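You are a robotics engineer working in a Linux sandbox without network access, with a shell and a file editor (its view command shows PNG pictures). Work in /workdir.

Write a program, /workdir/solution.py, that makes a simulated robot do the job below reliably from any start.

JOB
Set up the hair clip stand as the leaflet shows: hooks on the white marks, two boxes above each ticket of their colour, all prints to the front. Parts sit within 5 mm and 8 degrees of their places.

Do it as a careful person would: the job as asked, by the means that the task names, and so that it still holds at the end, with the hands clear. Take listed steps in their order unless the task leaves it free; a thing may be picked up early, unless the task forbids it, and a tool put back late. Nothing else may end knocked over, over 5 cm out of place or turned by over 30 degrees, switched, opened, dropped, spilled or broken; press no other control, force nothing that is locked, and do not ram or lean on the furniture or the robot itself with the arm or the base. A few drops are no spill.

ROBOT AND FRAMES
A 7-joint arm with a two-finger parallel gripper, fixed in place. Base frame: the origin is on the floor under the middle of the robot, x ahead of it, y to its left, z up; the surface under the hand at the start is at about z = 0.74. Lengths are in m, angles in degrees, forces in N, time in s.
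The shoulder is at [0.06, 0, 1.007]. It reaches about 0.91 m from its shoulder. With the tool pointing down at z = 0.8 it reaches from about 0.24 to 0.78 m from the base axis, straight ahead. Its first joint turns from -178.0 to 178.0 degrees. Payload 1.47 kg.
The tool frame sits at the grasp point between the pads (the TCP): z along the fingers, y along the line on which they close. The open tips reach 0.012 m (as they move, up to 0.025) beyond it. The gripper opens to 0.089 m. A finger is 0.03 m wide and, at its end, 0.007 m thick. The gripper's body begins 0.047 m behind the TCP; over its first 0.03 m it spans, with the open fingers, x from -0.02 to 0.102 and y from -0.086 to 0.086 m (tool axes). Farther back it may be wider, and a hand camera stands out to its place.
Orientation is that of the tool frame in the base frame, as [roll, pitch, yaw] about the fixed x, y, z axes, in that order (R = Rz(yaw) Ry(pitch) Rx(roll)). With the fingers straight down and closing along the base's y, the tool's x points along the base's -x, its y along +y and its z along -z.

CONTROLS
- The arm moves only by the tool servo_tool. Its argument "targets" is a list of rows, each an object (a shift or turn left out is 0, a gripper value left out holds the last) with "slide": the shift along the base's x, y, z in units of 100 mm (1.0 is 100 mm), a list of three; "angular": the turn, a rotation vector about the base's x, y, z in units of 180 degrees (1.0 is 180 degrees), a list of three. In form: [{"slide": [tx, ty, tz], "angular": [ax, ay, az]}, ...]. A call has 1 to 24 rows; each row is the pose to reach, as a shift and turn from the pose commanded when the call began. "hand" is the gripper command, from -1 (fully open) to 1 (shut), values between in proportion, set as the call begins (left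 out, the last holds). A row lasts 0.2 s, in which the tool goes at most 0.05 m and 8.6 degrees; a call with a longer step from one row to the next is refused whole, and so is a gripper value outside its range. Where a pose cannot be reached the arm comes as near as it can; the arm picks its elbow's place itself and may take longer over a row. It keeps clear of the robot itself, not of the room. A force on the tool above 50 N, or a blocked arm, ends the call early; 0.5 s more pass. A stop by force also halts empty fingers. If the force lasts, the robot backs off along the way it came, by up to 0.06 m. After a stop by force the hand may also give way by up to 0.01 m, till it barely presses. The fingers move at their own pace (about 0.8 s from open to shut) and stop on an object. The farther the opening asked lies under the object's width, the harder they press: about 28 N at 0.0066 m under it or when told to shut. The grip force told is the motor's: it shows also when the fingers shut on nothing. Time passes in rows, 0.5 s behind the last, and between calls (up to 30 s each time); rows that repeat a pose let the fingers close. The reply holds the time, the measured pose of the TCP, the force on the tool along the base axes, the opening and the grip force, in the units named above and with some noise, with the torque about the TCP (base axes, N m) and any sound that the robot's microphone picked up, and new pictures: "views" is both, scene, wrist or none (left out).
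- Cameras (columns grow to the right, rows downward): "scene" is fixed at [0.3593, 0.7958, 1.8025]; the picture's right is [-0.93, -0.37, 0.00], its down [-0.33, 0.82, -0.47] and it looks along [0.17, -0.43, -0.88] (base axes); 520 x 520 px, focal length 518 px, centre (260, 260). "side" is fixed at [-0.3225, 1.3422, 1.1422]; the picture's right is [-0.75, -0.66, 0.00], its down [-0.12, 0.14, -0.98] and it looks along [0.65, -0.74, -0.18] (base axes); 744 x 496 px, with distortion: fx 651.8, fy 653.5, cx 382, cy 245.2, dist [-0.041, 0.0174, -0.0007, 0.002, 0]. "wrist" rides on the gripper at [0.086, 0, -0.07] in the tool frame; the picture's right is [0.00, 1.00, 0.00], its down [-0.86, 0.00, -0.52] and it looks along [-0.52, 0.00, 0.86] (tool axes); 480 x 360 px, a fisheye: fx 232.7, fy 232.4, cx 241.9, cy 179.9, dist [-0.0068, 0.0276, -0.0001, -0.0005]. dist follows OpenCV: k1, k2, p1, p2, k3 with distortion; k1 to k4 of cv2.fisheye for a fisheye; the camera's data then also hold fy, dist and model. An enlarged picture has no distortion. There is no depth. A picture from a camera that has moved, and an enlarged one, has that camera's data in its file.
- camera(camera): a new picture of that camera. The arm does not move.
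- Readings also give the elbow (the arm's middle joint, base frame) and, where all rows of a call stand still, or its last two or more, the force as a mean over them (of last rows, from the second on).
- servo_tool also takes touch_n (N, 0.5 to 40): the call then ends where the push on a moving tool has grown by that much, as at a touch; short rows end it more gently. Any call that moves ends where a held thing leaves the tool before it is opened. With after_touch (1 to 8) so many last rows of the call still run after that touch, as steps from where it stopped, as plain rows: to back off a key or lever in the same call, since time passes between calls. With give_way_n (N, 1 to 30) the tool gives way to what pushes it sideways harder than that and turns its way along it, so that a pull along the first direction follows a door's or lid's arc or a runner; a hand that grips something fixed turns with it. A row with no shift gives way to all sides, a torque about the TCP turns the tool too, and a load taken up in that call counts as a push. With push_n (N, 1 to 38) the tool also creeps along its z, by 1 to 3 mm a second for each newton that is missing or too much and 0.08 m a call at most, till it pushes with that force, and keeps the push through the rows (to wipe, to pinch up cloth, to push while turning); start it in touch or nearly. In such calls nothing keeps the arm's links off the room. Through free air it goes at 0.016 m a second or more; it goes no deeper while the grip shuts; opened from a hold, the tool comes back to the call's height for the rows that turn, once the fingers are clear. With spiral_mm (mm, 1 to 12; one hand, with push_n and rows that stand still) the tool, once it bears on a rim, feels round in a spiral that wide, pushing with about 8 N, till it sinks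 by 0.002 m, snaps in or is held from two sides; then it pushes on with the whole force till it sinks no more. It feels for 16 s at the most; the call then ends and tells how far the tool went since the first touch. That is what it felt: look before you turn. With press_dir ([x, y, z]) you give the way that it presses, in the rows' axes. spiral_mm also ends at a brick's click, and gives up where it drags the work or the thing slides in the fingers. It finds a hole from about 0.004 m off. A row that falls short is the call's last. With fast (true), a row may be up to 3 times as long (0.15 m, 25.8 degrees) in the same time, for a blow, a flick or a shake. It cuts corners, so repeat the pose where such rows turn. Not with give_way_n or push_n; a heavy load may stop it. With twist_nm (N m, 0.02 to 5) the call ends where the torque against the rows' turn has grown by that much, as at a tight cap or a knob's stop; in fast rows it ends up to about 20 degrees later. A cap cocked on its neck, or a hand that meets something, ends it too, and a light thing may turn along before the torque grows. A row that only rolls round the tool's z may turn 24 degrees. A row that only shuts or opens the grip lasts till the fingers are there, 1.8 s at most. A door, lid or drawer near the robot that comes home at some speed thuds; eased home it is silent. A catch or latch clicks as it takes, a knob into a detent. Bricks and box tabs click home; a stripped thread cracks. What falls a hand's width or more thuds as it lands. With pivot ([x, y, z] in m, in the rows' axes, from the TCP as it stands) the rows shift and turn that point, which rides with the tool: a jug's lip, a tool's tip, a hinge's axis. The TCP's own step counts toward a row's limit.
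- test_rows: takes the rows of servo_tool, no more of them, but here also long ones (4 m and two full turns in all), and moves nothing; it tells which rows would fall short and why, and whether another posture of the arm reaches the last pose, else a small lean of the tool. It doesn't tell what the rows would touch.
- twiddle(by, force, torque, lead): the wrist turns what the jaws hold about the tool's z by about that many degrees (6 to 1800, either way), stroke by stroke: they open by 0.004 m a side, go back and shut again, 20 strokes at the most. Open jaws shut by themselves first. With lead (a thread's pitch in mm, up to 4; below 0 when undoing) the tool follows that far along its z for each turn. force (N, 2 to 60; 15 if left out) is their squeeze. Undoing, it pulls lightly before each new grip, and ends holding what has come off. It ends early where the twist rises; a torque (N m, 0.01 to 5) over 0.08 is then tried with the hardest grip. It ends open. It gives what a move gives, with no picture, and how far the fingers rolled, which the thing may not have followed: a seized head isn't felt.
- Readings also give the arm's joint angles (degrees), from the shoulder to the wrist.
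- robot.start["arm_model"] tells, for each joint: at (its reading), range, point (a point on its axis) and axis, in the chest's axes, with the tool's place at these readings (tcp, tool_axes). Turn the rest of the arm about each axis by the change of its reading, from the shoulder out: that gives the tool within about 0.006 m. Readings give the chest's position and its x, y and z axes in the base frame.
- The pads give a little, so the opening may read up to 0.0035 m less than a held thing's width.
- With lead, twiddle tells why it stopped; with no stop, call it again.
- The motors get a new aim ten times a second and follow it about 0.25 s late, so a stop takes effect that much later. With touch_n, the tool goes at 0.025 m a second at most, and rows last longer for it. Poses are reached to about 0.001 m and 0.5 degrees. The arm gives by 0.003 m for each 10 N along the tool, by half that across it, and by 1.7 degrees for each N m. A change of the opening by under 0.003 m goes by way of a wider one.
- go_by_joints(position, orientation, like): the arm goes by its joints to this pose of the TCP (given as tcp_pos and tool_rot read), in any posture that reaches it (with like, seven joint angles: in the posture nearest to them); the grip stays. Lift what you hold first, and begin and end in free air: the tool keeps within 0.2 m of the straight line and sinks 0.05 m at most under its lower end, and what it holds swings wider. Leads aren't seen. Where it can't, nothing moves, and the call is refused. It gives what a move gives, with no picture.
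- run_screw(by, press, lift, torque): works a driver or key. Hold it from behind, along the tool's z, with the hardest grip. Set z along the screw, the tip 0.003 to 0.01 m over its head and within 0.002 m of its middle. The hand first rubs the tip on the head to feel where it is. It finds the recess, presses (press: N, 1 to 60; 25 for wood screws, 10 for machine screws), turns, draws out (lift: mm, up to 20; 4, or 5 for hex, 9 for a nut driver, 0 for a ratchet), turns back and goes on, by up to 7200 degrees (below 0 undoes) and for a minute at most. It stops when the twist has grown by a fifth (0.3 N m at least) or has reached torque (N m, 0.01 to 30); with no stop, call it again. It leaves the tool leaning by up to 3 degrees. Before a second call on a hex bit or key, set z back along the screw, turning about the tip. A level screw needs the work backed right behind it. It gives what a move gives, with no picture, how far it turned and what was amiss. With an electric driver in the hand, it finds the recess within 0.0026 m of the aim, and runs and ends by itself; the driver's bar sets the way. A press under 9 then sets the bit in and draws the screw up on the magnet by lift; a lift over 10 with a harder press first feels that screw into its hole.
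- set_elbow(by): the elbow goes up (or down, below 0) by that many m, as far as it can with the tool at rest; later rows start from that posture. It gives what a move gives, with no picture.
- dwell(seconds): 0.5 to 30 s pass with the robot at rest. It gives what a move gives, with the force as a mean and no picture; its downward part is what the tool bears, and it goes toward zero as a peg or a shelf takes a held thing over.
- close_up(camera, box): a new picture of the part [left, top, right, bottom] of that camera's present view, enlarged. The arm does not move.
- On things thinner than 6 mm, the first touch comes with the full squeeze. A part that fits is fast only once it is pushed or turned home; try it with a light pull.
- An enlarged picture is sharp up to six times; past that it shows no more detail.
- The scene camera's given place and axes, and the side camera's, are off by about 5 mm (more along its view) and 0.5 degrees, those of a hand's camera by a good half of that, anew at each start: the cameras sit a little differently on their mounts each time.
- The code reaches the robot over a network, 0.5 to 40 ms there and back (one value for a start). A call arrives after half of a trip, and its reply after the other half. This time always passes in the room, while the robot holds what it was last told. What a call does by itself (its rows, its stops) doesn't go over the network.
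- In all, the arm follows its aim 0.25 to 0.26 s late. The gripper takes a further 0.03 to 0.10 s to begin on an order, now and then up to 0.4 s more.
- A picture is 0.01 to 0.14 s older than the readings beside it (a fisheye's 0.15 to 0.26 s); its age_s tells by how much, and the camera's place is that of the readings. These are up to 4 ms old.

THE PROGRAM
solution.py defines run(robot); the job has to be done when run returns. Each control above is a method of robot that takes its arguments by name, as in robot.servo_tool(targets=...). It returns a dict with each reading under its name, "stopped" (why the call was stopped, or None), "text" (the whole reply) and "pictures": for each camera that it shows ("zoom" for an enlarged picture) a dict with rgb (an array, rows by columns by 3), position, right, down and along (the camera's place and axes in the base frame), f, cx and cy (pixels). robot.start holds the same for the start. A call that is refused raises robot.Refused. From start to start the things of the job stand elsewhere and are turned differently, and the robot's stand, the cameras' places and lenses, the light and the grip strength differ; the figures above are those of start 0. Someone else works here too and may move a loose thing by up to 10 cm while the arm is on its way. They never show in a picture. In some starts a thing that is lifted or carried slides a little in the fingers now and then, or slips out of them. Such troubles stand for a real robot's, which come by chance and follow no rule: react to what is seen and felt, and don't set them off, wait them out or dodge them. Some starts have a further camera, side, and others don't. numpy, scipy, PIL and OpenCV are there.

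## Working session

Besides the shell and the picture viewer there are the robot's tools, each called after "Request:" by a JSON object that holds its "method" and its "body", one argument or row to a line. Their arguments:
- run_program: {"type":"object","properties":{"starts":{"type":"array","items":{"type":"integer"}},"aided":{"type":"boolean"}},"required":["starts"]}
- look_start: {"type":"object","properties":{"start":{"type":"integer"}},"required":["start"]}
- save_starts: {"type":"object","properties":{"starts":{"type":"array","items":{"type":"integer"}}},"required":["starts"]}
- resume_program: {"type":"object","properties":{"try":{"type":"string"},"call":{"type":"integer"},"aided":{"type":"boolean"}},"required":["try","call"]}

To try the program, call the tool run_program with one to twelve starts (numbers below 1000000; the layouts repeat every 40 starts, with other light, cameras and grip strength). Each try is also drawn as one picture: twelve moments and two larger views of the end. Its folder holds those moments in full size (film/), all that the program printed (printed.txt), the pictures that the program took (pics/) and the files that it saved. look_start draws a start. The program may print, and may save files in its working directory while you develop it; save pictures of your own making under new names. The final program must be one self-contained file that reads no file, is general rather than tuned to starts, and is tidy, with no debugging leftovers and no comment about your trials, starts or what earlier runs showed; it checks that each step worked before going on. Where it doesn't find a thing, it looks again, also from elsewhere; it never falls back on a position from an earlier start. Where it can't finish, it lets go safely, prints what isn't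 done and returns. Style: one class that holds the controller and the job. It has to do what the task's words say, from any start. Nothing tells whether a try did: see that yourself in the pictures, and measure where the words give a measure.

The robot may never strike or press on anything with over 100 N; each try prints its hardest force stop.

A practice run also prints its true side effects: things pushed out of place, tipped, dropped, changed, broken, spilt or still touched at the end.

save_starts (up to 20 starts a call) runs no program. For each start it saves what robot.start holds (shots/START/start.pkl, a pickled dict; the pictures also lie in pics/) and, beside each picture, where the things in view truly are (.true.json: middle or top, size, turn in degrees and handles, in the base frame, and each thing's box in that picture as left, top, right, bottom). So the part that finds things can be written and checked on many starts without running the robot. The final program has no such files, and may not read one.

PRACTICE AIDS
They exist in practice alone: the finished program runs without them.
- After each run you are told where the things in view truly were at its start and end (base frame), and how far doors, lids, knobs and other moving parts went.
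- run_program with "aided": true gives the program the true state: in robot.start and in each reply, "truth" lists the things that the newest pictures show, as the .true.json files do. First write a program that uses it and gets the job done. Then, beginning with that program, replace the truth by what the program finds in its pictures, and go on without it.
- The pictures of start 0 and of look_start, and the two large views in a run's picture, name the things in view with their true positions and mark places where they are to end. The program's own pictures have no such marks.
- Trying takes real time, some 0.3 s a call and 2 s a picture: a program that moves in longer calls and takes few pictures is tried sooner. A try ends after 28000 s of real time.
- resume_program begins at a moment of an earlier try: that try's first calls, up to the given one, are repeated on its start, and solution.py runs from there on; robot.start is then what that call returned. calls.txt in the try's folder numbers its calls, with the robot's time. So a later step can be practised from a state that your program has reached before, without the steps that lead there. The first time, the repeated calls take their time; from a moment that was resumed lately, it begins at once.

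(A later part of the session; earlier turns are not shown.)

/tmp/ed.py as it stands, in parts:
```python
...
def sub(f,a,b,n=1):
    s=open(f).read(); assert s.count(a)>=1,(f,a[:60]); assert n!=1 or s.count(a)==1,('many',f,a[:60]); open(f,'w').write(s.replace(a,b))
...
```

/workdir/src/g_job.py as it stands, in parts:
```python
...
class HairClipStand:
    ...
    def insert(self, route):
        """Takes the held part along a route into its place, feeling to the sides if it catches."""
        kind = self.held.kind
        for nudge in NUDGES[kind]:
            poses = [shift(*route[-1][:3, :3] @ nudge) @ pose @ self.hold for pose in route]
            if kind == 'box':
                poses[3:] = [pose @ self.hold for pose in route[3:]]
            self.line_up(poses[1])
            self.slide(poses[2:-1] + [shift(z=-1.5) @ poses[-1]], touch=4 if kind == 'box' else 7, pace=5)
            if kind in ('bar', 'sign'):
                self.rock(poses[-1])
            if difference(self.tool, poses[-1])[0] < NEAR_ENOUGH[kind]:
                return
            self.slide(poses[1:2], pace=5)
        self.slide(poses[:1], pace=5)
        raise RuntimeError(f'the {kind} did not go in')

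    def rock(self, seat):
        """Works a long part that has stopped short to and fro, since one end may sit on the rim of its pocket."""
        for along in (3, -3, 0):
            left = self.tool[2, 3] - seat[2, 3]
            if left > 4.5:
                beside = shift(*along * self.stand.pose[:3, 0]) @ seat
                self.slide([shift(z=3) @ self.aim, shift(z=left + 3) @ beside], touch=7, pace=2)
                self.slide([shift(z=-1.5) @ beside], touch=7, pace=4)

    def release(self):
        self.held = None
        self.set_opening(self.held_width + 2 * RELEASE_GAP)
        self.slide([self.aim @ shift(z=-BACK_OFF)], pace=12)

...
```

```bash
cd /workdir && cat src/b_shapes.py && sed -n 120,211p src/f_grips.py
```

```text
# ---------------------------------------------------------------- shapes

def fingertip(opening):
    """How far the fingertips reach beyond the TCP."""
    return np.sqrt(55 ** 2 - (opening / 2 - 9) ** 2) - 30


def hand_blocks(opening, stroke=0.0):
    """The gripper and its camera in the tool frame, with the room that the fingers sweep in a stroke."""
    pad, inner, tip = opening / 2, (opening - stroke) / 2, fingertip(opening - stroke)
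    blocks = [block(-22, 22, -56, 56, -77, -47), block(-40, 40, -56, 56, -175, -77),
              block(-58, -25, -25, 25, -130, -75), block(68, 104, -17, 17, -98, -48),
              block(40, 85, -10, 10, -150, -88)]
    for side in (-1, 1):
        blocks += [block(-15, 15, side * inner, side * (pad + 7.5), tip - 12, tip),
                   block(-16, 16, side * inner, side * (pad + 12), tip - 38, tip - 12),
                   block(-18, 18, side * inner, side * (pad + 21), tip - 50, tip - 38),
                   block(-14, 14, side * inner, side * (pad + 42), -95, tip - 50)]
    return np.array(blocks)


def inside(points, blocks, margin=0.0):
    """For each point and block, whether the point lies in the block."""
    return ((points[:, None] > blocks[:, 0] - margin) & (points[:, None] < blocks[:, 1] + margin)).all(2)


def make_shape(painted, mirror=(), lines=(), rods=(), unseen=()):
    """A part's model: coloured blocks, and points along the edges that a picture can show.

    mirror lists blocks that are there on both sides of x = 0, rods are (from, to, radius),
    and unseen blocks count for collisions only.
    """
    painted = list(painted) + [(colour, np.sort(b * [side, 1, 1], axis=0)) for colour, b in mirror for side in (-1, 1)]
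    blocks = np.array([b for _, b in painted])
    segments = [(a, b, 0, 'line') for a, b in lines]
    segments += [(a, b, side * radius, 'rod') for a, b, radius in rods for side in (-1, 1)]
    for corners in blocks:
        corners = np.array(list(itertools.product(*corners.T)))
        segments += [(corners[i], corners[i | bit], 0, 'block') for i in range(8) for bit in (1, 2, 4) if not i & bit]
    edges = []
    for a, b, radius, sort in segments:
        span = np.subtract(b, a, dtype=float)
        count = int(np.ceil(1.5 * np.sqrt(np.linalg.norm(span))))
        points = a + (np.arange(count)[:, None] + 0.5) / count * span
        if sort == 'block':
            across = 0.3 * np.eye(3)[span == 0]
            filled = sum(inside(points + np.dot(signs, across), blocks).any(1).astype(int)
                         for signs in itertools.product((-1, 1), repeat=2))
            points = points[(filled % 2 == 1) & (np.linalg.norm(span) > 2.5)]
        edges += [np.r_[point, unit(span), radius, sort == 'line' and a[1] == b[1]] for point in points]
    edges, body = np.array(edges), np.array(list(blocks) + list(unseen))
    middle = (edges[:, :3].min(0) + edges[:, :3].max(0)) / 2
    return Record(blocks=blocks, colours=[colour for colour, _ in painted], body=body, rods=rods,
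                  middle=middle, points=edges[:, :3], tangents=edges[:, 3:6], radii=edges[:, 6],
                  on_face=edges[:, 7] > 0)


def ring(radius, y, z):
    points = [(radius * np.cos(a), y, z + radius * np.sin(a)) for a in np.linspace(0, 2 * np.pi, 17)]
    return list(zip(points, points[1:]))


def band(x):
    corners = [(x, -4, -11), (x, -4, 11), (x, 4, 11), (x, 4, -11)]
    return list(zip(corners, corners[1:] + corners[:1]))


NUMBERS = itertools.count()
MARKS = (-85.0, 0.0, 85.0)
ROD = np.array([(0, -8, -22.8), (0, -78.2, -13.8), (0, -88.8, -9.5)])
HOLE_Z = 88.2
CLIP_PITCH = 10.5  # of the clips printed on a box

# Every part's front is its -y side. The bar's origin is its middle, a hook's the top of
# its clip, and every other part's the middle of its foot.
SHAPES = {
    'stand': make_shape(
        [('white', block(-150, 150, -70, 75, 0, 10)), ('red', block(-150, 150, -75, -70, 0, 35.7))],
        mirror=[('white', b) for b in (
            block(122.5, 143.2, 34.8, 65.7, 10, 200), block(122.5, 143.2, 46.2, 52.6, 200, 219.5),
            block(122.5, 143.2, 57.8, 65.7, 200, 219.5), block(136.6, 143.2, 52.6, 57.8, 200, 219.5),
            block(122.5, 143.2, 20.4, 34.8, 142.3, 150), block(122.5, 143.2, 20.4, 25.8, 150, 168),
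            block(136.6, 143.2, 25.8, 34.8, 150, 168))]),
    'bar': make_shape(
        [('white', block(-4, 4, -4, 4, -11, 11))],
        mirror=[('black', block(4, 81, -4, 4, -11, 11)), ('white', block(81, 89, -4, 4, -11, 11)),
                ('black', block(89, 135, -4, 4, -11, 11))],
        lines=[line for x in MARKS for side in (-4, 4) for line in band(x + side)]),
    'hook': make_shape(
        [('white', block(-13, 13, -7.8, 7.8, -4, 0)), (None, block(-13, 13, -7.8, -4.2, -28.2, -4)),
         (None, block(-13, 13, 4.2, 7.8, -26.2, -4))],
        rods=[(a, b, 1.75) for a, b in zip(ROD, ROD[1:])],
        unseen=[block(-2, 2, -28, -8, -24, -18), block(-2, 2, -60, -28, -21.5, -14), block(-2, 2, -90, -60, -17.5, -8.5)]),
    'box': make_shape([('own', block(-28, 28, -8, 8, 0, 72)), ('own', block(-28, 28, -1, 1, 72, 100.8))],
                      lines=ring(6.1, -1, HOLE_Z) + ring(6.1, 1, HOLE_Z)),
    'sign': make_shape([('sign', block(-135, 135, -2, 2, 0, 62))]),
    'bar holder': make_shape([('brown', block(-141, 141, -18.5, 18.5, 0, 10))]),
    'hook holder': make_shape([('brown', block(-85, 85, -50, 30, 0, 8)), (None, block(-85, 85, -4, 4, 8, 45))]),
    'carton': make_shape([('brown', block(-33.5, 33.5, -133, 133, 0, 32))]),
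    'sign holder': make_shape([('brown', block(-141, 141, -16.5, 16.5, 0, 20))]),
    'leaflet': make_shape([('white', block(-220, 220, -15, 15, 0, 4))],
                          unseen=[block(-230, 230, 21 * k - 22, 150, 0, 47 * (k + 1)) for k in range(6)]),
}


def new_part(kind, pose, colour=None, score=0.0):
    return Record(number=next(NUMBERS), kind=kind, shape=SHAPES[kind], pose=pose, colour=colour, score=score,
                  mounted=False, astray=False, came_from=pose, print_seen=0.0)


def grounded(shape, pose):
    """The pose shifted so that the shape's middle is over the origin and its lowest point level with that."""
    return shift(*-apply(pose, shape.middle)[:2], -apply(pose, shape.points)[:, 2].min()) @ pose


def middle_of(part):
    return apply(part.pose, part.shape.middle)


                all_round(*make_grips('x', SHANK, 7, [0], (-22, -12), both_ways(0, 7), both_ways(60, 75, 90), cost=3), ROD[:2])]),
    'box': (make_grips('x', BOX, 6, [0], both_ways(0, 3, 5, 7, 9), (20, 36, 54), ANY_PITCH, cost=2)
            + make_grips('y', BOX, 6, both_ways(0, 12, 22), [0], (12, 36, 60), ANY_PITCH, cost=2)
            + make_grips('y', TAB, 7, both_ways(0, 18), [0], (84, 92), both_ways(0, 20, 40, 60, 90), cost=4)
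            + make_grips('z', BOX, 5, both_ways(0, 12, 22), both_ways(8, 10, 12, 14, 16), [36], ANY_PITCH, cost=3)),
    'sign': (make_grips('z', SIGN, 5, both_ways(0, 35, 70, 105), both_ways(0, 2, 3.5, 7), [31], ANY_PITCH, cost=2)
             + make_grips('y', SIGN, 6, both_ways(80, 100, 120), [0], (15, 31, 47), ANY_PITCH, cost=4)),
}
GRIPS, SPARE_GRIPS = ({kind: [clear_of(SHAPES[kind], grips) for grips in families] for kind, families in table.items()}
                      for table in (GRIPS, SPARE_GRIPS))
RELEASE_GAP = 4.0
GRASP_ERROR = 1.0  # how much nearer than planned the hand may pass things, once it holds a part
SET_DOWN_GAP = PRESS_GAP = 6.0
BACK_OFF = 60.0
LIFTS = {'bar': 80, 'hook': 60, 'box': 110, 'sign': 70}
BAR_SEAT = shift(0, 30.3, 161)
HOOK_SEAT = shift(z=15)
SIGN_SEAT = shift(0, 55.2, 200)
ROWS = (-7.2, -30.2)
HOLE_PLAY = 4.2
SETTLING = 1.0  # how far a box slides down its rod as it is let go
INSPECTED = list(itertools.product((-110, 110), (-60, 45), (120, 180)))
APPROACHES = {'bar': ((-12, 65), (-2, 26), (0, 24)), 'hook': ((0, 48), (0, 32)), 'sign': ((0, 48), (0, 30))}
NUDGES = dict.fromkeys(APPROACHES, [(0, y, 0) for y in both_ways(0, 1.4, 2.8)])
NUDGES['box'] = [(0, 0, 0), (0, 0, -3), (0, 0, 3), (3, 0, 0), (-3, 0, 0)]
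# A part that stops this near its place holds there by itself.
NEAR_ENOUGH = {'bar': 12, 'hook': 8, 'box': 8, 'sign': 16}


def list_steps(tickets, remote=()):
    """The leaflet's steps, in their order; each knows the step that carries its part, and the one behind it.

    A row of boxes begins at the remote marks, where the hand needs the most room.
    """
    def step(name, kind, base=None, behind=None, colour=None, **place):
        return Record(name=name, kind=kind, base=base, behind=behind, colour=colour, part=None, trail=[], tries=0,
                      swing=0, pointed=np.zeros(3), **place)

    bar = step('bar', 'bar')
    hooks = [step(f'hook over the {tickets[x]} ticket', 'hook', bar, x=x) for x in sorted(MARKS, key=abs)]
    rear = [step(f'rear {tickets[hook.x]} box', 'box', hook, None, tickets[hook.x], y=ROWS[0])
            for hook in sorted(hooks, key=lambda hook: hook.x not in remote)]
    front = [step(f'front {box.colour} box', 'box', box.base, box, box.colour, y=ROWS[1]) for box in rear]
    return [bar, *hooks, *rear, *front, step('sign', 'sign')]


def seat_of(step, stand):
    """Where a step's part belongs, in the stand's frame."""
    if step.kind in ('bar', 'sign'):
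        return BAR_SEAT if step.kind == 'bar' else SIGN_SEAT
    if step.kind == 'hook':
        bar = apply(invert(stand.pose), step.base.part.pose[:3, 3])
        return shift(bar[0] / 2 + step.x, bar[1], BAR_SEAT[2, 3]) @ HOOK_SEAT
    return on_rod(step, stand, step.y) @ shift(z=-HOLE_PLAY)


def on_rod(step, stand, y):
    """A box's pose in the stand's frame with its hole centred on its hook's rod, or ahead of it."""
    rod = apply(invert(stand.pose) @ step.base.part.pose, ROD)[::-1]
    return shift(np.interp(y, rod[:, 1], rod[:, 0]), y, np.interp(y, rod[:, 1], rod[:, 2]) - HOLE_Z)


def route_for(step, stand):
    """The poses that a step's part passes through: waiting, lined up, on its way, and in its place."""
    seat = seat_of(step, stand)
    if step.kind == 'box':
        seat = shift(y=-SETTLING) @ seat
        bend, tip = apply(invert(stand.pose) @ step.base.part.pose, ROD)[1:, 1]
        stops = [on_rod(step, stand, y) for y in (tip - 38, tip - 8, tip, bend, seat[1, 3])]
        swing = shift(z=HOLE_Z) @ turn('y', step.swing) @ shift(z=-HOLE_Z)
        return [stand.pose @ stop @ swing for stop in stops + [seat]]
    return [stand.pose @ shift(0, y, z) @ seat for y, z in APPROACHES[step.kind] + ((0, 0),)]


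def likely_poses(step, stand):
    """Where a mounted part may be found: a long one may be in at one end only, a hanging one may have slid."""
    seat = stand.pose @ seat_of(step, stand)
    if step.kind in ('bar', 'sign'):
        return [seat] + [seat @ shift(x, 0, 9.5) @ turn('y', -4 * np.sign(x)) for x in both_ways(2.5, 6, 9.5)]
    along = stand.pose[:3, 0 if step.kind == 'hook' else 1]
    offsets = both_ways(0, 6, 12, 18, 24) + [-30, -36, -42, -48] * (step.kind == 'box')
    return [shift(*offset * along) @ blend(step.part.pose, seat, 0.25) for offset in offsets]


def misfit(step, stand):
    """How far a step's part is from its place: along what carries it and upward (mm), and turned (degrees)."""
    seat, pose = seat_of(step, stand), invert(stand.pose) @ step.part.pose
    mark = np.zeros(3) if step.kind == 'hook' else step.part.shape.middle
    offset = apply(pose, mark) - apply(seat, mark)
    return offset[1 if step.kind == 'box' else 0], offset[2], difference(pose, seat)[1]
```

```bash
cd /workdir && grep -v "found\|print\|   fit\|errs\|plan cost\|grip\|trim\|STATE" runs/038_start13/trace.txt | sed -n 18,120p | cut -c1-130 | sed 's/stopped in row \([0-9]*\): the force on the tool changed by/r\1/'
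```

```text
[137]   slide free end-goal [-1.1  0.1  0.8] F [ 0.  -0.4 -0.3] T [0.05 0.05 0.03]
[146] INJECT (-6.5, 0, 0)
[149]   stopped: r7 [0.4, -0.5, 0.2] at [0.5704, 0.1207, 0.9273] call 93
[149]   slide touch end-goal [-0.  -0.4 11.8] F [-0.2  0.6  0.2] T [-0.01  0.17  0.  ]
[150]   slide free end-goal [-0.  -0.3  1.6] F [-0.4 -0.5 -1.3] T [-0.03 -0.01  0.06]
[151]   stopped: r4 [-1.2, -0.1, 2.0] at [0.568, 0.12, 0.9275] call 95
[151]   slide touch end-goal [-0.5 -0.6 12. ] F [ 1.2 -0.3  2. ] T [-0.   -0.32  0.01]
[153]   slide free end-goal [ 0.3 -0.5 -0.5] F [ 0.7 -0.5 -2.1] T [-0.01 -0.04 -0.09]
[154]   stopped: r4 [3.9, 1.9, -0.5] at [0.5753, 0.1225, 0.9265] call 97
[154]   slide touch end-goal [-2.2 -0.4 11. ] F [-4.3 -0.4 -0.5] T [-0.02 -0.02  0.08]
[156]   stopped: r4 [0.6, 0.5, -2.5] at [0.5748, 0.1224, 0.9291] call 98
[156]   slide touch end-goal [-4.7 -0.5 -0.4] F [-0.7 -0.3 -2.5] T [ 0.03  0.1  -0.02]
[157]   stopped: r4 [2.2, 1.5, -1.2] at [0.5748, 0.1223, 0.9257] call 99
[157]   slide touch end-goal [-4.7 -0.4 10.2] F [-2.6 -0.6 -1.2] T [ 0.02  0.07 -0.01]
[157]   TRUTH new hook bar [0.576, 0.123, 0.901] -160.0 0
[174]   inspect v 37 stand 0.81 ba 1.2 0.7 2.1 s81
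[174] == hover bar [575.9 122.6 901.7] [   2.    -0.1 -159.8] s=0.81/1274 call 110
[182]   slide free end-goal [-1.  -0.4 -1.2] F [-0.3 -0.4  0.6] T [-0.01  0.01  0.  ]
[191] INJECT (0, 0, 7)
[194]   stopped: r7 [0.0, 2.3, -1.5] at [0.5769, 0.123, 0.9182] call 128
[194]   slide touch end-goal [-0.2 -0.3  9.6] F [-0.8 -2.2 -1.5] T [-0.1   0.1  -0.06]
[196]   slide free end-goal [-1.5 -0.5  0.6] F [-4.2 -0.8 -1.7] T [-0.    0.05  0.01]
[197]   stopped: r4 [-0.7, 0.6, -0.5] at [0.5755, 0.1224, 0.918] call 130
[197]   slide touch end-goal [-1.7 -0.2  9.4] F [ 0.4 -0.8 -0.5] T [0.03 0.16 0.04]
[199]   stopped: r6 [-0.4, 1.2, -1.4] at [0.5776, 0.1233, 0.92] call 131
[199]   slide touch end-goal [ 2.  -0.3 -1. ] F [-0.  -1.3 -1.4] T [-0.01  0.05  0.06]
[200]   stopped: r3 [-3.0, 0.1, 2.2] at [0.5778, 0.1234, 0.9181] call 132
[200]   slide touch end-goal [ 1.8 -0.4  9.5] F [ 2.8 -1.1  2.2] T [0.01 0.22 0.06]
[201]   slide free end-goal [-1.  -0.4 -1. ] F [-0.8 -2.5 -1.7] T [-0.03  0.03  0.  ]
[202]   stopped: r4 [0.7, 0.3, -1.4] at [0.5776, 0.1233, 0.9182] call 134
[202]   slide touch end-goal [-1.  -0.3  9.6] F [-0.8 -0.  -1.4] T [0.06 0.02 0.03]
[219]   inspect v 49 stand 0.81 ba -1.1 0.7 2.0 s82
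[219] == hover sign [ 448.3 -223.3  774.6] [ -0.2  -0.1 160.1] s=0.92/202 call 145
[228]   slide free end-goal [-0.1  0.1 -1.7] F [ 0.7  0.6 -0.4] T [ 0.04  0.01 -0.  ]
[238] INJECT (2.5, 0, 0)
[241]   stopped: r7 [0.0, 0.7, 0.2] at [0.5886, 0.0999, 1.0034] call 164
[241]   slide touch end-goal [-0.9  0.7 10.9] F [-0.2 -0.7  0.2] T [-0.05  0.17  0.  ]
[243]   slide free end-goal [-0.9  0.3  1.2] F [-0.4 -1.9 -1.1] T [-0.03  0.06 -0.09]
[244]   stopped: r4 [-1.1, 0.5, 0.1] at [0.5853, 0.0989, 1.0033] call 166
[244]   slide touch end-goal [-0.5  0.5 10.8] F [ 0.9 -0.9  0.1] T [-0.05  0.16 -0.03]
[246]   slide free end-goal [-1.  -0.   0.2] F [ 0.3 -1.  -0.5] T [-0.06  0.01 -0.08]
[247]   stopped: r4 [-0.5, 1.3, 1.5] at [0.5917, 0.1017, 1.0034] call 168
[247]   slide touch end-goal [-1.4  0.1 10.9] F [ 0.  -1.4  1.5] T [ 0.   -0.19 -0.05]
[248]   slide free end-goal [-0.6 -0.3 -0.2] F [-0.6  0.2 -0.6] T [ 0.01  0.02 -0.03]
[250]   stopped: r4 [0.9, 0.0, 1.0] at [0.5879, 0.1001, 1.0032] call 170
[250]   slide touch end-goal [-0.3  0.3 10.7] F [-0.8  0.3  1. ] T [-0.03 -0.1  -0.01]
[263]   inspect v 61 stand 0.77 ba -1.2 0.6 2.8 s44 | si -3.3 9.7 4.1 s90
[263] == hover sign [589.1 100.1 980.7] [   0.2    4.  -159.8] s=0.90/247 call 182
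[275]   slide free end-goal [ 0.1  0.6 -0.4] F [ 0.8 -0.1  0.6] T [ 0.01 -0.01 -0.  ]
[284] INJECT (-3, 0, 0)
[287]   stopped: r7 [1.1, -0.6, -0.2] at [0.5832, 0.0988, 1.0033] call 202
[287]   slide touch end-goal [-0.1 -0.2 10.6] F [-0.8  0.9 -0.2] T [0.01 0.07 0.01]
[288]   slide free end-goal [0.  0.2 0.7] F [ 0.4  0.1 -0.4] T [-0.03 -0.01  0.01]
[290]   stopped: r4 [-0.3, -0.5, 0.5] at [0.5811, 0.0979, 1.0032] call 204
[290]   slide touch end-goal [-0.9 -0.  10.5] F [0.5 0.4 0.5] T [-0.02  0.06  0.02]
[292]   slide free end-goal [0.7 1.  0.7] F [ 0.1 -0.5 -0.6] T [-0.04  0.04  0.01]
[293]   stopped: r4 [-0.3, 0.5, 0.4] at [0.5861, 0.0989, 1.0033] call 206
[293]   slide touch end-goal [ 0.1  0.8 10.6] F [ 0.1 -0.6  0.4] T [-0.06  0.02  0.02]
[294]   slide free end-goal [-0.2 -0.2 -0.9] F [ 0.7 -0.1 -0.3] T [-0.    0.02  0.02]
[296]   stopped: r4 [-0.5, 1.0, -0.3] at [0.5839, 0.0992, 1.003] call 208
[296]   slide touch end-goal [-0.9 -0.3 10.3] F [ 0.1 -1.1 -0.3] T [ 0.03 -0.01 -0.02]
[313]   inspect v 73 stand 0.82 ba -1.1 0.5 2.0 s82 | si 1.8 10.0 4.2 s25
[313] == hover sign [584.3  98.5 981. ] [   0.3   -4.2 -159.5] s=0.25/309 call 220
[322]   slide free end-goal [-0.   0.3  1.3] F [-1.3  0.9 -0.3] T [ 0.01  0.01 -0.01]
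[330] INJECT (6, 0, 0)
[332]   stopped: r7 [0.0, -0.2, 1.3] at [0.5934, 0.1025, 1.0031] call 238
[332]   slide touch end-goal [-1.2 -0.1 11.5] F [0.1 0.2 1.3] T [-0.04  0.13  0.03]
[334]   slide free end-goal [-0.4  0.3 -0.5] F [ 0.5 -0.4 -1. ] T [-0.02 -0.03 -0.05]
[335]   stopped: r4 [0.0, -0.6, 0.4] at [0.591, 0.1013, 1.0032] call 240
[335]   slide touch end-goal [-1.5  0.2 11.6] F [0.2 0.6 0.4] T [-0.02  0.18  0.02]
[337]   slide free end-goal [-0.4  0.2 -0.4] F [ 0.1 -0.1 -1.1] T [-0.03  0.   -0.05]
[338]   slide free end-goal [-0.6  0.1  3. ] F [ 1.3 -0.   2.3] T [0.02 0.42 0.01]
[338]   TRUTH new header sign [0.614, 0.11, 0.875] -160.0 52
[350] PRINT the sign is not on the stand
[350]   inspect v 85 stand 0.82 ba -1.1 0.6 1.9 s82
[350] mount [-1.3 -1.9 -2.3  0.6 -1.7  1.6] real 505s
```

```bash
cd /workdir && for r in 038_start47 038_start13; do grep -B2 INJECT runs/$r/trace.txt | grep "fit sign\|fit bar\|fit stand" | sed 's/.*fit \([a-z]*\).*ERR/\1/' | paste - - | cut -c1-100; done; echo; for f in runs/0{14,15,16,17,18,19,20,21,22,23,24,25,26}_start*/trace.txt; do [ -f $f ] && echo $(echo $f | cut -d/ -f2) $(grep "inspect v" $f | grep -o "si [-0-9. ]*" | tr '\n' '|') $(grep "inspect v" $f | grep -o "ba [-0-9. ]*" | head -2 | tr '\n' '|'); done
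```

```text
bar [ 1.1 -0.3  0.9] y-6 t0	stand [ 0.8 -0.6 -0.2] y-6 t0
bar [0.8 0.1 0.7] y-6 t0	stand [ 1.3 -0.  -0.2] y-6 t0
bar [ 0.6 -0.3  1.3] y-6 t0	stand [ 1.1 -0.2 -0.2] y-6 t0
sign [-0.4  0.1  0.2] y-6 t0	stand [ 1.2  0.1 -0.2] y-6 t0
sign [ 0.6 -0.1  0.9] y-5 t0	stand [ 1.3 -0.  -0.2] y-6 t0
sign [0.6 0.4 0.1] y-6 t1	stand [ 1.2  0.1 -0.2] y-6 t0
sign [0.4 0.2 0.1] y-6 t0	stand [ 0.6 -0.5 -0.2] y-6 t0
sign [ 0.7 -0.2 -0.1] y-6 t0	stand [ 1.4 -0.1 -0.2] y-6 t0
sign [0.7 0.  0.2] y-6 t0	stand [ 1.4  0.2 -0.2] y-6 t0
sign [ 0.5 -0.3  0. ] y-6 t0	stand [ 1.   0.2 -0.2] y-6 t0
sign [0.9 0.  0.1] y-6 t0	stand [ 1.3  0.  -0.2] y-6 t0
bar [-1.1  0.3  1.6] y-160 t0	stand [-1.3 -0.  -0.2] y-160 t0
bar [-0.3  0.5  1.7] y-160 t0	stand [-0.9  0.1 -0.2] y-160 t0
bar [-0.2 -0.3  0.8] y-160 t0	stand [-1.   0.2 -0.2] y-160 t0
sign [-0.2  0.3  0. ] y-160 t0	stand [-1.  -0.1 -0.2] y-160 t0
sign [ 0.5  0.1 -1.1] y-160 t0	stand [-1.1 -0.1 -0.2] y-160 t0
sign [-0.7 -0.2 -0.3] y-160 t0	stand [-0.8 -0.1 -0.2] y-160 t0

014_start12
014_start20
015_start10 si -1.1 -0.9 0.4 | ba -0.8 0.9 0.0 |ba -0.5 1.2 0.0 |
015_start24 ba -0.3 0.3 0.3 |ba 0.3 0.4 0.0 |
016_start12
017_start12 ba -0.1 -0.2 0.5 |ba 0.0 0.1 0.5 |
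017_start2 ba 0.1 -0.0 0.3 |ba 0.2 0.1 -0.3 |
017_start24 si -0.0 -0.6 2.5 |si 0.1 -0.6 2.4 |si 0.1 -0.6 2.2 |si 0.0 -0.5 2.1 |si 0.0 -0.6 2.2 | ba 0.2 0.3 0.8 |ba 0.7 -0.0 0.4 |
017_start4 ba -0.9 0.1 -0.2 |ba -0.8 -0.3 0.1 |
018_start0
018_start1
018_start13
018_start18
018_start2
018_start25
018_start4
018_start5
019_start0 si -0.6 0.1 0.2 | ba 0.0 0.3 0.3 |ba 0.0 0.3 0.3 |
019_start1 ba 0.5 -0.1 0.2 |ba 0.5 -0.1 0.2 |
019_start13 si -0.6 0.5 0.6 | ba 0.2 0.3 0.1 |ba 0.2 0.3 0.1 |
019_start2 si 0.1 0.2 0.6 | ba 0.9 0.4 0.2 |ba 0.9 0.4 0.2 |
019_start4 si -0.8 0.1 0.3 | ba -0.2 -0.1 0.1 |ba -0.2 -0.1 0.1 |
019_start5 ba 0.3 0.3 0.3 |ba 0.3 0.3 0.3 |
020_start1 si 1.2 0.4 0.7 | ba 0.5 0.5 0.1 |ba 0.5 0.5 0.1 |
020_start12 si -0.1 0.1 0.5 | ba 0.7 0.2 0.1 |ba 0.7 0.2 0.1 |
020_start25 si 0.9 0.2 0.4 | ba -0.2 0.2 0.1 |ba -0.2 0.2 0.1 |
020_start5 si 0.1 0.1 0.3 | ba -0.4 0.1 0.1 |ba -0.4 0.1 0.1 |
021_start10
021_start15 ba -0.7 0.2 0.1 |ba -0.6 0.3 0.1 |
023_start11 si -0.8 0.3 0.6 | ba 0.2 -0.1 0.1 |ba 0.2 -0.1 0.1 |
023_start9 ba -0.3 0.4 0.3 |ba -0.3 0.4 0.3 |
024_start21
024_start26 ba 0.7 -0.3 1.8 |ba 0.7 -0.3 1.8 |
024_start28
024_start49 si -0.3 0.4 0.5 | ba 0.2 0.8 2.6 |ba 0.2 0.8 2.6 |
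025_start14 ba 0.8 0.6 2.0 |
025_start18 ba -0.8 -0.0 2.4 |
025_start21 ba 0.6 0.6 1.8 |
025_start27 ba -0.0 -0.6 2.1 |
025_start28 ba 0.9 0.2 2.4 |
025_start37 ba 0.3 0.1 2.5 |
026_start16 si -0.1 0.2 0.6 | ba 0.5 0.0 3.7 |ba 0.5 0.0 3.7 |
026_start19 si 0.2 0.0 0.3 | ba -0.1 0.2 2.1 |ba -0.1 0.2 2.1 |
026_start22 si -0.3 0.2 0.3 | ba -0.5 0.4 2.1 |ba -0.5 0.4 2.1 |
026_start29
026_start32 ba -1.2 0.4 2.0 |ba -1.2 0.4 1.9 |
026_start36 si -0.4 -0.1 0.3 | ba -0.1 -0.0 2.3 |ba -0.1 -0.0 2.3 |
```

```bash
cd /workdir && python3 - <<'E'
exec(open('dev/ed.py').read())
f='src/g_job.py'
sub(f,"""            if kind in ('bar', 'sign'):
                self.rock(poses[-1])
""","")
s=open(f).read()
a=s.index("    def rock(self, seat):"); b=s.index("    def release(self):")
open(f,'w').write(s[:a]+s[b:])
E
cat dev/t_plan.py; cat dev/t_stock.py; sed -n 1,120p src/f_grips.py
```

```text
exec(open('/workdir/dev/env.py').read())
def settle(p,pose):
    if p.kind=='hook':
        for r in (25,-25,115,-115):
            q=pose@turn('y',(0 if abs(r)<90 else 90*np.sign(r))-r)
            if np.allclose(pose[2,:3],(turn('x',10)@turn('y',r))[2,:3],atol=0.01): pose=shift(*apply(pose,p.shape.middle)-apply(q,p.shape.middle))@q; break
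    return shift(z=TABLE_Z-apply(pose,p.shape.points)[:,2].min())@pose
class Off(HairClipStand):
    def __init__(s,d,upto=0):
        L=pickle.load(open(f'/workdir/runs/{d}/log.pkl','rb')); s.arm=L['arm']; s.table=L['table']; s.held=None; s.opening=60; s.n=0
        es=[e for e in L['log'] if e[0]=='find' and e[1][0]<18]; e=es[-1]
        s.parts=[new_part(*p[:3]) for p in e[3]]+[new_part(*p) for p in e[2]]
        s.stand,=s.of_kind('stand'); s.steps=list_steps(dict(zip(MARKS,BOX_COLOURS)))
        t=np.arange(-1200,1201,10.); g=np.dstack(np.meshgrid(t,t,[TABLE_Z],indexing='ij'))
        m=on_table(g,s.table,10); m[m]=distance_to(g[m]+[0,0,3],bodies_of(s.parts)).min(-1)>15
        s.bare=g[m]; s.free_radius=10*cv2.distanceTransform(m.astype(np.uint8),cv2.DIST_L2,5)[m]
        if 'bare' in L: s.bare,s.free_radius=L['bare'],L['free_radius']
        for st in s.steps[:upto]:
            p=s.loose(st.kind,st.colour)[0]; p.pose=s.stand.pose@seat_of(st,s.stand); p.mounted=True; st.part=p
        s.joints=s.arm.at.copy(); s.joints=s.raised(s.joints,1200)
    def go(s,q):
        w,m=s.way_to(q); s.joints=q; s.worst=min(s.worst,m)
        if m<0.3: raise RuntimeError('no clear way')
    def pick(s,part,route,spare=False):
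        s.n=0
        p=s.plan(part,route,s.pick_options(part,spare))
        if not p: raise RuntimeError('no grip')
        s.opening=p.opening; s.go(p.joints); s.costs.append(round(p.cost,1))
        pose=shift(z=s.lift_for(part))@part.pose@p.reach; s.joints=inverse(s.arm,pose[None],s.joints[None])[0][0]
        s.held,s.hold,s.held_width,s.opening=part,p.hold,p.width,p.width
    def travel(s,pose,q): s.go(q)
    def set_down(s,route):
        s.carry(route); s.held.pose=settle(s.held,route[-1]) if s.held.kind!='sign' else shift(z=-SET_DOWN_GAP)@route[-1]; pose=route[-1]@s.hold@shift(z=-BACK_OFF); s.joints=inverse(s.arm,pose[None],s.joints[None])[0][0]; s.held=None; s.n+=1
    def drag(s,part):
        p=s.plan_drag(part)
        if not p: raise RuntimeError('no drag')
        s.opening=0; s.go(p.joints); s.costs.append(-round(np.linalg.norm(p.move)))
        s.joints=inverse(s.arm,(shift(*p.move)@p.pose@shift(z=-60))[None],s.joints[None])[0][0]; part.pose=shift(*p.move)@part.pose
        if clearance([part.pose],part.shape.body,bodies_of(s.others(part)))[0]>4: part.pose=shift(z=TABLE_Z-apply(part.pose,part.shape.points)[:,2].min())@part.pose
    def sim(s,step):
        s.costs=[]; s.worst=9; t=time.time(); route=route_for(step,s.stand)
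        try:
            for _ in range(5):
                part=s.choose(step,route)
                if s.plan(part,route): break
                s.regrip(part,route)
            s.pick(part,route); s.carry(route,130); s.carry(route); r='ok'
        except RuntimeError as e: r='FAIL '+str(e)
        return f'{r} {[float(c) for c in s.costs]} m{s.worst:.2f} {time.time()-t:.0f}s'
RUNS=['019_start0','019_start1','019_start2','019_start4','019_start5','019_start13','018_start18','018_start25','017_start12','017_start24']
LIE={'bar flat':(0,shift(z=4)@turn('x',90)),'hook up':(2,shift(z=29)@turn('x',12)),'hook side':(2,shift(z=14)@turn('x',8)@turn('y',90)),'hook rod up':(2,turn('x',-90)),'hook down':(2,shift(z=1)@turn('x',7)@turn('y',180)),
 'box front up':(6,shift(z=8)@turn('x',-90)),'box back up':(6,shift(z=8)@turn('x',90)),'box edge':(6,shift(z=28)@turn('y',90)),'sign face up':(10,shift(z=2)@turn('x',-90)),'sign face down':(10,shift(z=2)@turn('x',90))}
def drop(J,k,rest,rng,on_base):
    st=J.steps[k]; p=J.loose(st.kind,st.colour)[0]; p.astray=True; rest=shift(*-apply(rest,p.shape.middle)[:2])@rest
    for _ in range(3000):
        if on_base: pose=J.stand.pose@shift(rng.uniform(-110,110),rng.uniform(-50,55),10)@turn('z',rng.uniform(0,360) if st.kind in('hook','box') else rng.normal()*8)@rest
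        else: pose=shift(*J.stand.pose[:2,3]+rng.uniform(-280,280,2),TABLE_Z)@turn('z',rng.uniform(0,360))@rest
        if clearance([shift(z=2)@pose],p.shape.body,bodies_of(J.others(p)))[0]>1.5 and on_table(apply(pose,p.shape.points),J.table,10).all() and np.linalg.norm((pose[:3,3]-J.arm.shoulder)[:2])<720: break
    p.pose=pose; return st
def at_entry(d,n,kind=None,last=True):
    """the planner in the state of the log entry ('fallen'/'find') that starts with view n"""
    J=Off(d); L=pickle.load(open(f'/workdir/runs/{d}/log.pkl','rb'))
    e=[e for e in L['log'] if e[0] in('fallen','find') and e[1][0]==n and e[2] and (not kind or kind in (e[2][0][0],e[2][0][2]))][-1 if last else 0]
    J.parts=[]
    for k,p,c,m in e[3]: J.parts.append(new_part(k,p,c)); J.parts[-1].mounted=m
    part=new_part(*e[2][0]); part.astray=True; J.parts.append(part); J.stand,=J.of_kind('stand')
    t=[l for l in open(f'/workdir/runs/{d}/trace.txt') if 'tickets' in l][0]; c=eval(t.split('tickets')[1]); J.steps=list_steps({0.:c[0],-85.:c[1],85.:c[2]})
    for st in J.steps:
        if st.base and not st.base.part: continue
        seat=J.stand.pose@seat_of(st,J.stand)
        st.part=next((p for p in J.of_kind(st.kind) if p.mounted and np.linalg.norm(middle_of(p)-apply(seat,p.shape.middle))<12),None)
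    J.step=next(st for st in J.steps if not st.part and st.kind==part.kind and st.colour==part.colour)
    return J,part
def near(J,part): return [(o.kind,int(clearance([part.pose],part.shape.body,bodies_of([o]),120)[0])) for o in J.others(part) if clearance([part.pose],part.shape.body,bodies_of([o]),120)[0]<120]
def logs_by_layout():
    out={}
    for f in sorted(glob.glob('/workdir/runs/0[1-9]*_start*/log.pkl')):
        if int(f.split('/')[-2][:3])>=17: out[int(f.split('start')[1].split('/')[0])%40]=f
    return out
class Nom(Off):
    """the planner on a layout, from the true places"""
    def __init__(s,n,seed=0):
        s.arm=read_arm(pickle.load(open(f'/workdir/shots/{n}/start.pkl','rb'))); s.held=None; s.opening=60; s.n=0
        s.parts=true_parts(things(n)); rng=np.random.default_rng(n+seed)
        for p,c in zip(s.of_kind('box'),rng.permutation(BOX_COLOURS*2)): p.colour=str(c)
        def add(kind,xy,yaw):
            if not s.of_kind(kind): s.parts.append(new_part(kind,shift(*xy,TABLE_Z)@turn('z',yaw)))
        B=s.of_kind('box'); add('carton',np.mean([b.pose[:2,3] for b in B],0),yaw_of(B[0].pose))
        g,=s.of_kind('sign'); add('sign holder',g.pose[:2,3],yaw_of(g.pose))
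        H=[h for h in s.of_kind('hook') if middle_of(h)[2]>765]; add('hook holder',np.mean([h.pose[:2,3] for h in H],0),yaw_of(H[0].pose))
        for h in s.of_kind('hook'):
            if middle_of(h)[2]<765: h.pose=shift(*middle_of(h)[:2],TABLE_Z)@turn('z',yaw_of(h.pose))@shift(0,42,29)@turn('x',12)
        f=logs_by_layout().get(n); s.known=bool(f)
        if f:
            L=pickle.load(open(f,'rb')); s.table=L['table']; s.parts+=[new_part(*p) for p in L['parts'] if p[0] in('leaflet','bar holder') and not s.of_kind(p[0])]
        else:
            s.table=cv2.convexHull(np.float32([p.pose[:2,3]+d for p in s.parts for d in itertools.product((-130,130),repeat=2)]))[:,0]
        s.stand,=s.of_kind('stand'); s.steps=list_steps(dict(zip(MARKS,BOX_COLOURS)),s.remote_marks())
        t=np.arange(-1200,1201,10.); g=np.dstack(np.meshgrid(t,t,[TABLE_Z],indexing='ij'))
        m=on_table(g,s.table,10); m[m]=distance_to(g[m]+[0,0,3],bodies_of(s.parts)).min(-1)>15
        s.bare=g[m]; s.free_radius=10*cv2.distanceTransform(m.astype(np.uint8),cv2.DIST_L2,5)[m]
        s.joints=s.raised(s.arm.at.copy(),1200)
    def whole(s):
        out=[]
        for st in s.steps:
            if st.kind=='box': s.choose_swing(st)
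            r=s.sim(st); p=s.held or s.loose(st.kind,st.colour)[0]
            if s.held: s.joints=inverse(s.arm,(route_for(st,s.stand)[-1]@s.hold@shift(z=-60))[None],s.joints[None])[0][0]
            s.held=None; p.pose=s.stand.pose@seat_of(st,s.stand); p.mounted=True; st.part=p
            r=r.replace('ok ','').rsplit(' ',2); out.append(r[0]+(f's{st.swing}' if st.swing else '')+(r[1] if s.worst<0.7 else ''))
        return ' '.join(out)
def why(J,part,spare=True):
    """how many grips pass each test"""
    lift=J.lift_for(part)
    for g in GRIPS[part.kind]+SPARE_GRIPS[part.kind]*spare:
        P=part.pose@g.reaches; n=[len(P)]
        P=P[(P[:,2,2]<-0.45)]; n.append(len(P))
        P=P[np.linalg.norm(P[:,:3,3]-150*P[:,:3,2]-J.arm.shoulder,axis=1)<750]; n.append(len(P))
        if len(P): P=P[np.isfinite(postures(J.arm,P)[1])]
        n.append(('ik',len(P)))
        if len(P): P=P[clearance(P,hand_blocks(g.opening,g.opening-g.width),J.obstacles(part),8)>1.6]
        n.append(('others',len(P)))
        if len(P): P=P[clearance(P,hand_blocks(g.opening),J.obstacles(),8)>1.6]
        n.append(('self',len(P)))
        for name,f in [(b,lambda P,b=b:P@shift(z=-b)) for b in (12,30,60)]+[('lift',lambda P:shift(z=lift)@P)]:
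            if len(P): P=P[clearance(f(P),hand_blocks(g.opening),J.obstacles(),8)>1.6]
            n.append((name,len(P)))
        if len(P): n.append(('rate',int(np.isfinite(J.rate(np.stack([P@shift(z=-60),P,shift(z=lift)@P],1),hand_blocks(g.opening),J.obstacles())[0]).sum())))
        print('  ',part.kind,g.width,*[x if isinstance(x,int) else f'{x[0]}:{x[1]}' for x in n])
"""replay take_stock offline: python3 dev/t_stock.py RUN firstview kind [colour]"""
exec(open('/workdir/dev/t_plan.py').read())
def stock(d,n,kind,colour=None,show=False):
    L=load_run(d); J=Off(d); J.table_rgb=L['table_rgb']
    e=[e for e in L['log'] if e[0] in('find','fallen') and e[1][0]==n]; cams=max(e,key=lambda e:len(e[1])); V=[L['views'][i] for i in cams[1]]
    for v,c in zip(V,cams[4]): v.camera=c
    S=[pickle.loads(b) for b in L['states'].values()]; tr=open(f'/workdir/runs/{d}/trace.txt').read().split('\n')
    i=next(i for i,l in enumerate(tr) if re.search(rf'(found|fallen).* v {n}( |$)',l)); k=sum('STATE' in l for l in tr[:i])-1
    J.parts,J.stand,J.steps=S[k]['parts'],S[k]['stand'],S[k]['steps']
    for p in J.parts: p.shape=SHAPES[p.kind]; p.print_seen=0
    J.step=next(s for s in J.steps if not s.part and s.kind==kind and s.colour==colour)
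    f=[x for x in e if x[0]=='fallen']; place=f[0][5][2] if f else J.step.trail[0]
    seq=[V[:3],V[3:]]; J.look_around=lambda *a:list(seq.pop(0)) if seq else V[3:]
    t=time.time(); old=list(J.parts); J.take_stock(place,kind)
    print(d,n,f'{time.time()-t:.0f}s',len(V),'missing',dict(J.missing(kind)))
    for p in J.of_kind(kind):
        if not p.mounted: print('   ',brief(p),'astray'*p.astray,'old'*any(p is o for o in old))
    if f: print('    truth',[(x['centre'],x['yaw'],x['tilt']) for x in f[-1][6] if NAMES.get(x['name'])==kind and x['tilt']>8])
    return J,V
import re
if __name__=='__main__':
    for a in sys.argv[1:]:
        a=a.split(); J,V=stock(a[0],int(a[1]),*a[2:])
        P=[p for p in J.of_kind(a[2]) if p.astray and not p.mounted]
        if P:
            if a[2]=='box': J.choose_swing(J.step)
            print('   ',J.sim(J.step))
# ---------------------------------------------------------------- grips and routes

DOWN = turn('y', 180)
FLIPS = np.eye(4), turn('z', 180)
CLOSING = {'x': turn('z', 90) @ DOWN, 'y': DOWN, 'z': turn('x', 90) @ DOWN}


def straddle(section, reach, depth):
    """For fingers that reach so deep past a point, and a section's rim about that point: the middle and the span
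    of what lies between them, and how far the tips overlap the corner that is met first."""
    across, along = section @ reach[:3, 1], section @ unit(reach[:3, 2] * [0, 1, 1])
    across, along = across[along < depth], along[along < depth]
    return (across.min() + across.max()) / 2, np.ptp(across), depth - along[[across.argmin(), across.argmax()]].min()


def make_grips(axis, face, gap, xs, ys, zs, pitches, rolls=(0,), cost=0.0):
    """Ways to pinch the block `face` of a part along one of its axes, with a cost for each, grouped by opening.

    `hold` is the tool's pose in the held part. `reach` is its pose before the fingers close: with a
    roll, they stand askew, meet the part both at once and tip it into line as they shut.
    """
    width, groups = np.ptp(face[:, 'xyz'.index(axis)]), defaultdict(list)
    tip = fingertip(width)
    pad = np.array(list(itertools.product(np.arange(-14, 15, 2.0), [0], tip - np.arange(1, 36, 2.0))))
    corners = face[[0, 0, 1, 1, 0], 1:2] * [0, 1, 0] + face[[0, 1, 1, 0, 0], 2:] * [0, 0, 1]
    rim = np.concatenate(np.linspace(corners[:-1], corners[1:], 40))
    for y, z, pitch, roll in itertools.product(ys, zs, pitches, rolls):
        level = CLOSING[axis] @ turn('y', pitch) @ shift(z=5 - tip)
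        askew, opening, extra = turn('x', roll) @ level, width + 2 * gap, cost
        if roll:
            sine = abs(level[0, 2])
            middle, span, overlap = straddle(rim - [0, y, z], askew, 5 * np.sqrt(1 - sine ** 2) + 15 * sine)
            if overlap < 5:
                continue
            askew, opening = askew @ shift(y=middle), np.ceil(span + 2 * max(2, gap - abs(roll) / 7))
            extra += 1 + abs(roll) / 5 + 2 * max(0, 9 - overlap)
        for point in (shift(x, y, z) for x in xs):
            touching = apply(point @ level, pad)
            touching = touching[inside(touching, face[None])[:, 0]]
            if len(touching) >= 12:
                total = extra + 100 / len(touching) + np.linalg.norm((touching.mean(0) - face.mean(0))[:2]) / 15
                groups[opening] += [(point @ level @ flip, point @ askew @ flip, total) for flip in FLIPS]
    return [Record(width=width, opening=opening, **dict(zip(('holds', 'reaches', 'costs'), map(np.array, zip(*grips)))))
            for opening, grips in groups.items()]


def all_round(grips, ends):
    """Grips made for a rod along y, spun round it in steps and set on the rod between these ends."""
    _, run, rise = ends[0] - ends[1]
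    frame = shift(*ends.mean(0)) @ turn('x', np.degrees(np.arctan2(rise, run)))
    spins = np.array([frame @ turn('y', angle) for angle in range(0, 360, 15)])[:, None]
    return Record(width=grips.width, opening=grips.opening, costs=np.tile(grips.costs, len(spins)),
                  holds=np.concatenate(spins @ grips.holds), reaches=np.concatenate(spins @ grips.reaches))


def clear_of(shape, grips):
    """Those of the grips with which the hand stays clear of the rest of the part."""
    own = solids(np.eye(4), shape.body)
    gaps = [clearance(grips.reaches @ shift(z=-back), hand_blocks(grips.opening), own, 7) for back in (0, 12, 30)]
    costs = grips.costs + gap_costs(np.min(gaps, axis=0)) / 2
    kept = np.isfinite(costs) & (clearance(grips.holds, hand_blocks(grips.width + 6), own, 2) > 1)
    return Record(width=grips.width, opening=grips.opening, holds=grips.holds[kept], reaches=grips.reaches[kept],
                  costs=costs[kept])


def presses(part):
    """Tool poses with the shut fingertips just over spots of a part's uppermost face, and a cost for each."""
    (low, high), up = BODIES[part.kind], part.pose[2, :3]
    normal = np.sign(up) * (np.arange(3) == np.abs(up).argmax())
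    offsets = np.unique(list(itertools.product((0, -0.35, 0.35), repeat=3)) * (high - low) * (normal == 0), axis=0)
    spots = apply(part.pose, (low + high + normal * (high - low)) / 2 + offsets) + [0, 0, PRESS_GAP]
    tools = [turn('z', heading) @ turn('y', lean) @ turn('z', spin) @ DOWN for lean in (0, 25, 45, 60)
             for heading in range(0, 360, 30) for spin in range(0, 360 if lean else 1, 90)]
    corners = [np.round(np.clip(-20 * (part.pose[:3, :3] @ normal) @ tool[:3, :3], -1, 1)) for tool in tools]
    tools = np.array([tool @ shift(*-corner * [15, 7, fingertip(0)]) for tool, corner in zip(tools, corners)])
    return (np.concatenate([shift(*spot) @ tools for spot in spots]),
            np.repeat(4 * np.linalg.norm(offsets / (high - low + 20), axis=1), len(tools)))


def gap_costs(gaps):
    """What it costs to pass things by so few mm."""
    return np.where(gaps > 1.6, 1.5 * np.maximum(0, 6 / np.maximum(gaps - 0.5, 1) - 1), np.inf)


def lean_costs(poses):
    """What it costs to hold the tool other than straight down."""
    return 1.5 * np.arccos(np.clip(-poses[:, 2, 2], -1, 1)) ** 1.2


def both_ways(*values):
    return sorted({sign * value for value in values for sign in (1, -1)}, key=abs)


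BAR, CLIP = block(-135, 135, -4, 4, -11, 11), block(-13, 13, -7.8, 7.8, -26, 0)
BOX, SIGN = block(-28, 28, -8, 8, 0, 72), block(-135, 135, -2, 2, 0, 62)
SHANK, TAB = block(-1.75, 1.75, -35, 35, -1.75, 1.75), block(-28, 28, -1, 1, 72, 100.8)
BODIES = {'bar': BAR, 'hook': CLIP, 'box': BOX, 'sign': SIGN}
PITCHES, ANY_PITCH = both_ways(0, 10, 20, 30, 40, 50), range(0, 360, 10)
ROLLS, BAR_DEPTHS = both_ways(0, 8, 16, 22, 27, 31, 34, 36, 38, 40), (-3, 0, 2, 3.5, 5, 6, 7, 8, 9)
GRIPS = {
    'bar': (make_grips('y', BAR, 7, both_ways(0, 20, 40), [0], BAR_DEPTHS, PITCHES[:9], ROLLS)
            + make_grips('z', BAR, 4.5, both_ways(0, 20, 40), both_ways(3, 4, 5, 6.5, 8, 10, 12), [0],
                         [side + pitch for side in (0, 180) for pitch in PITCHES[:7]], cost=2)),
    'hook': (make_grips('y', CLIP, 5.5, both_ways(0, 4, 8), [0], (-9, -6, -3), PITCHES)
             + make_grips('y', CLIP, 4, both_ways(3, 7, 11), [0], (-8, -4, 0), both_ways(50, 60, 70), cost=2)),
    'box': (make_grips('x', BOX, 6, [0], both_ways(0, 3, 6, 9, 12), (50, 58, 64, 69), PITCHES)
            + make_grips('x', BOX, 6, [0], both_ways(5, 7, 9, 11), (42, 54), both_ways(40, 50, 60, 70), cost=2)),
    'sign': (make_grips('y', SIGN, 8, both_ways(0, 20, 40), [0], (34, 44, 50), PITCHES)
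             + make_grips('y', SIGN, 8, both_ways(0, 40, 60, 80), [0], (52, 56, 59), PITCHES[:5], ROLLS, cost=3)),
}
# Further grips, good enough for turning a part over or for fetching it nearer.
SPARE_GRIPS = {
    'bar': (make_grips('y', BAR, 7, both_ways(80, 115), [0], BAR_DEPTHS, PITCHES, ROLLS)
            + make_grips('z', BAR, 4.5, both_ways(80, 115), both_ways(3, 4, 5, 6.5, 8, 10, 12), [0],
                         [side + pitch for side in (0, 180) for pitch in PITCHES], cost=2)),
    'hook': (make_grips('y', CLIP, 4, both_ways(0, 5, 9, 13), [0], (0, -4, -9, -16, -22, -26), ANY_PITCH, cost=2)
             + make_grips('x', CLIP, 4, [0], both_ways(0, 4, 8), (0, -4, -9, -16, -22, -26), ANY_PITCH, cost=3)
             + make_grips('z', CLIP, 4, both_ways(0, 6, 12), both_ways(0, 5, 9), [-13], ANY_PITCH, cost=4)
             + [all_round(*make_grips('x', SHANK, 7, [0], (-20, 0, 14), (-1, 2), both_ways(0, 20, 40)), ROD[:2]),
                all_round(*make_grips('x', SHANK, 7, [0], (-22, -12), both_ways(0, 7), both_ways(60, 75, 90), cost=3), ROD[:2])]),
```

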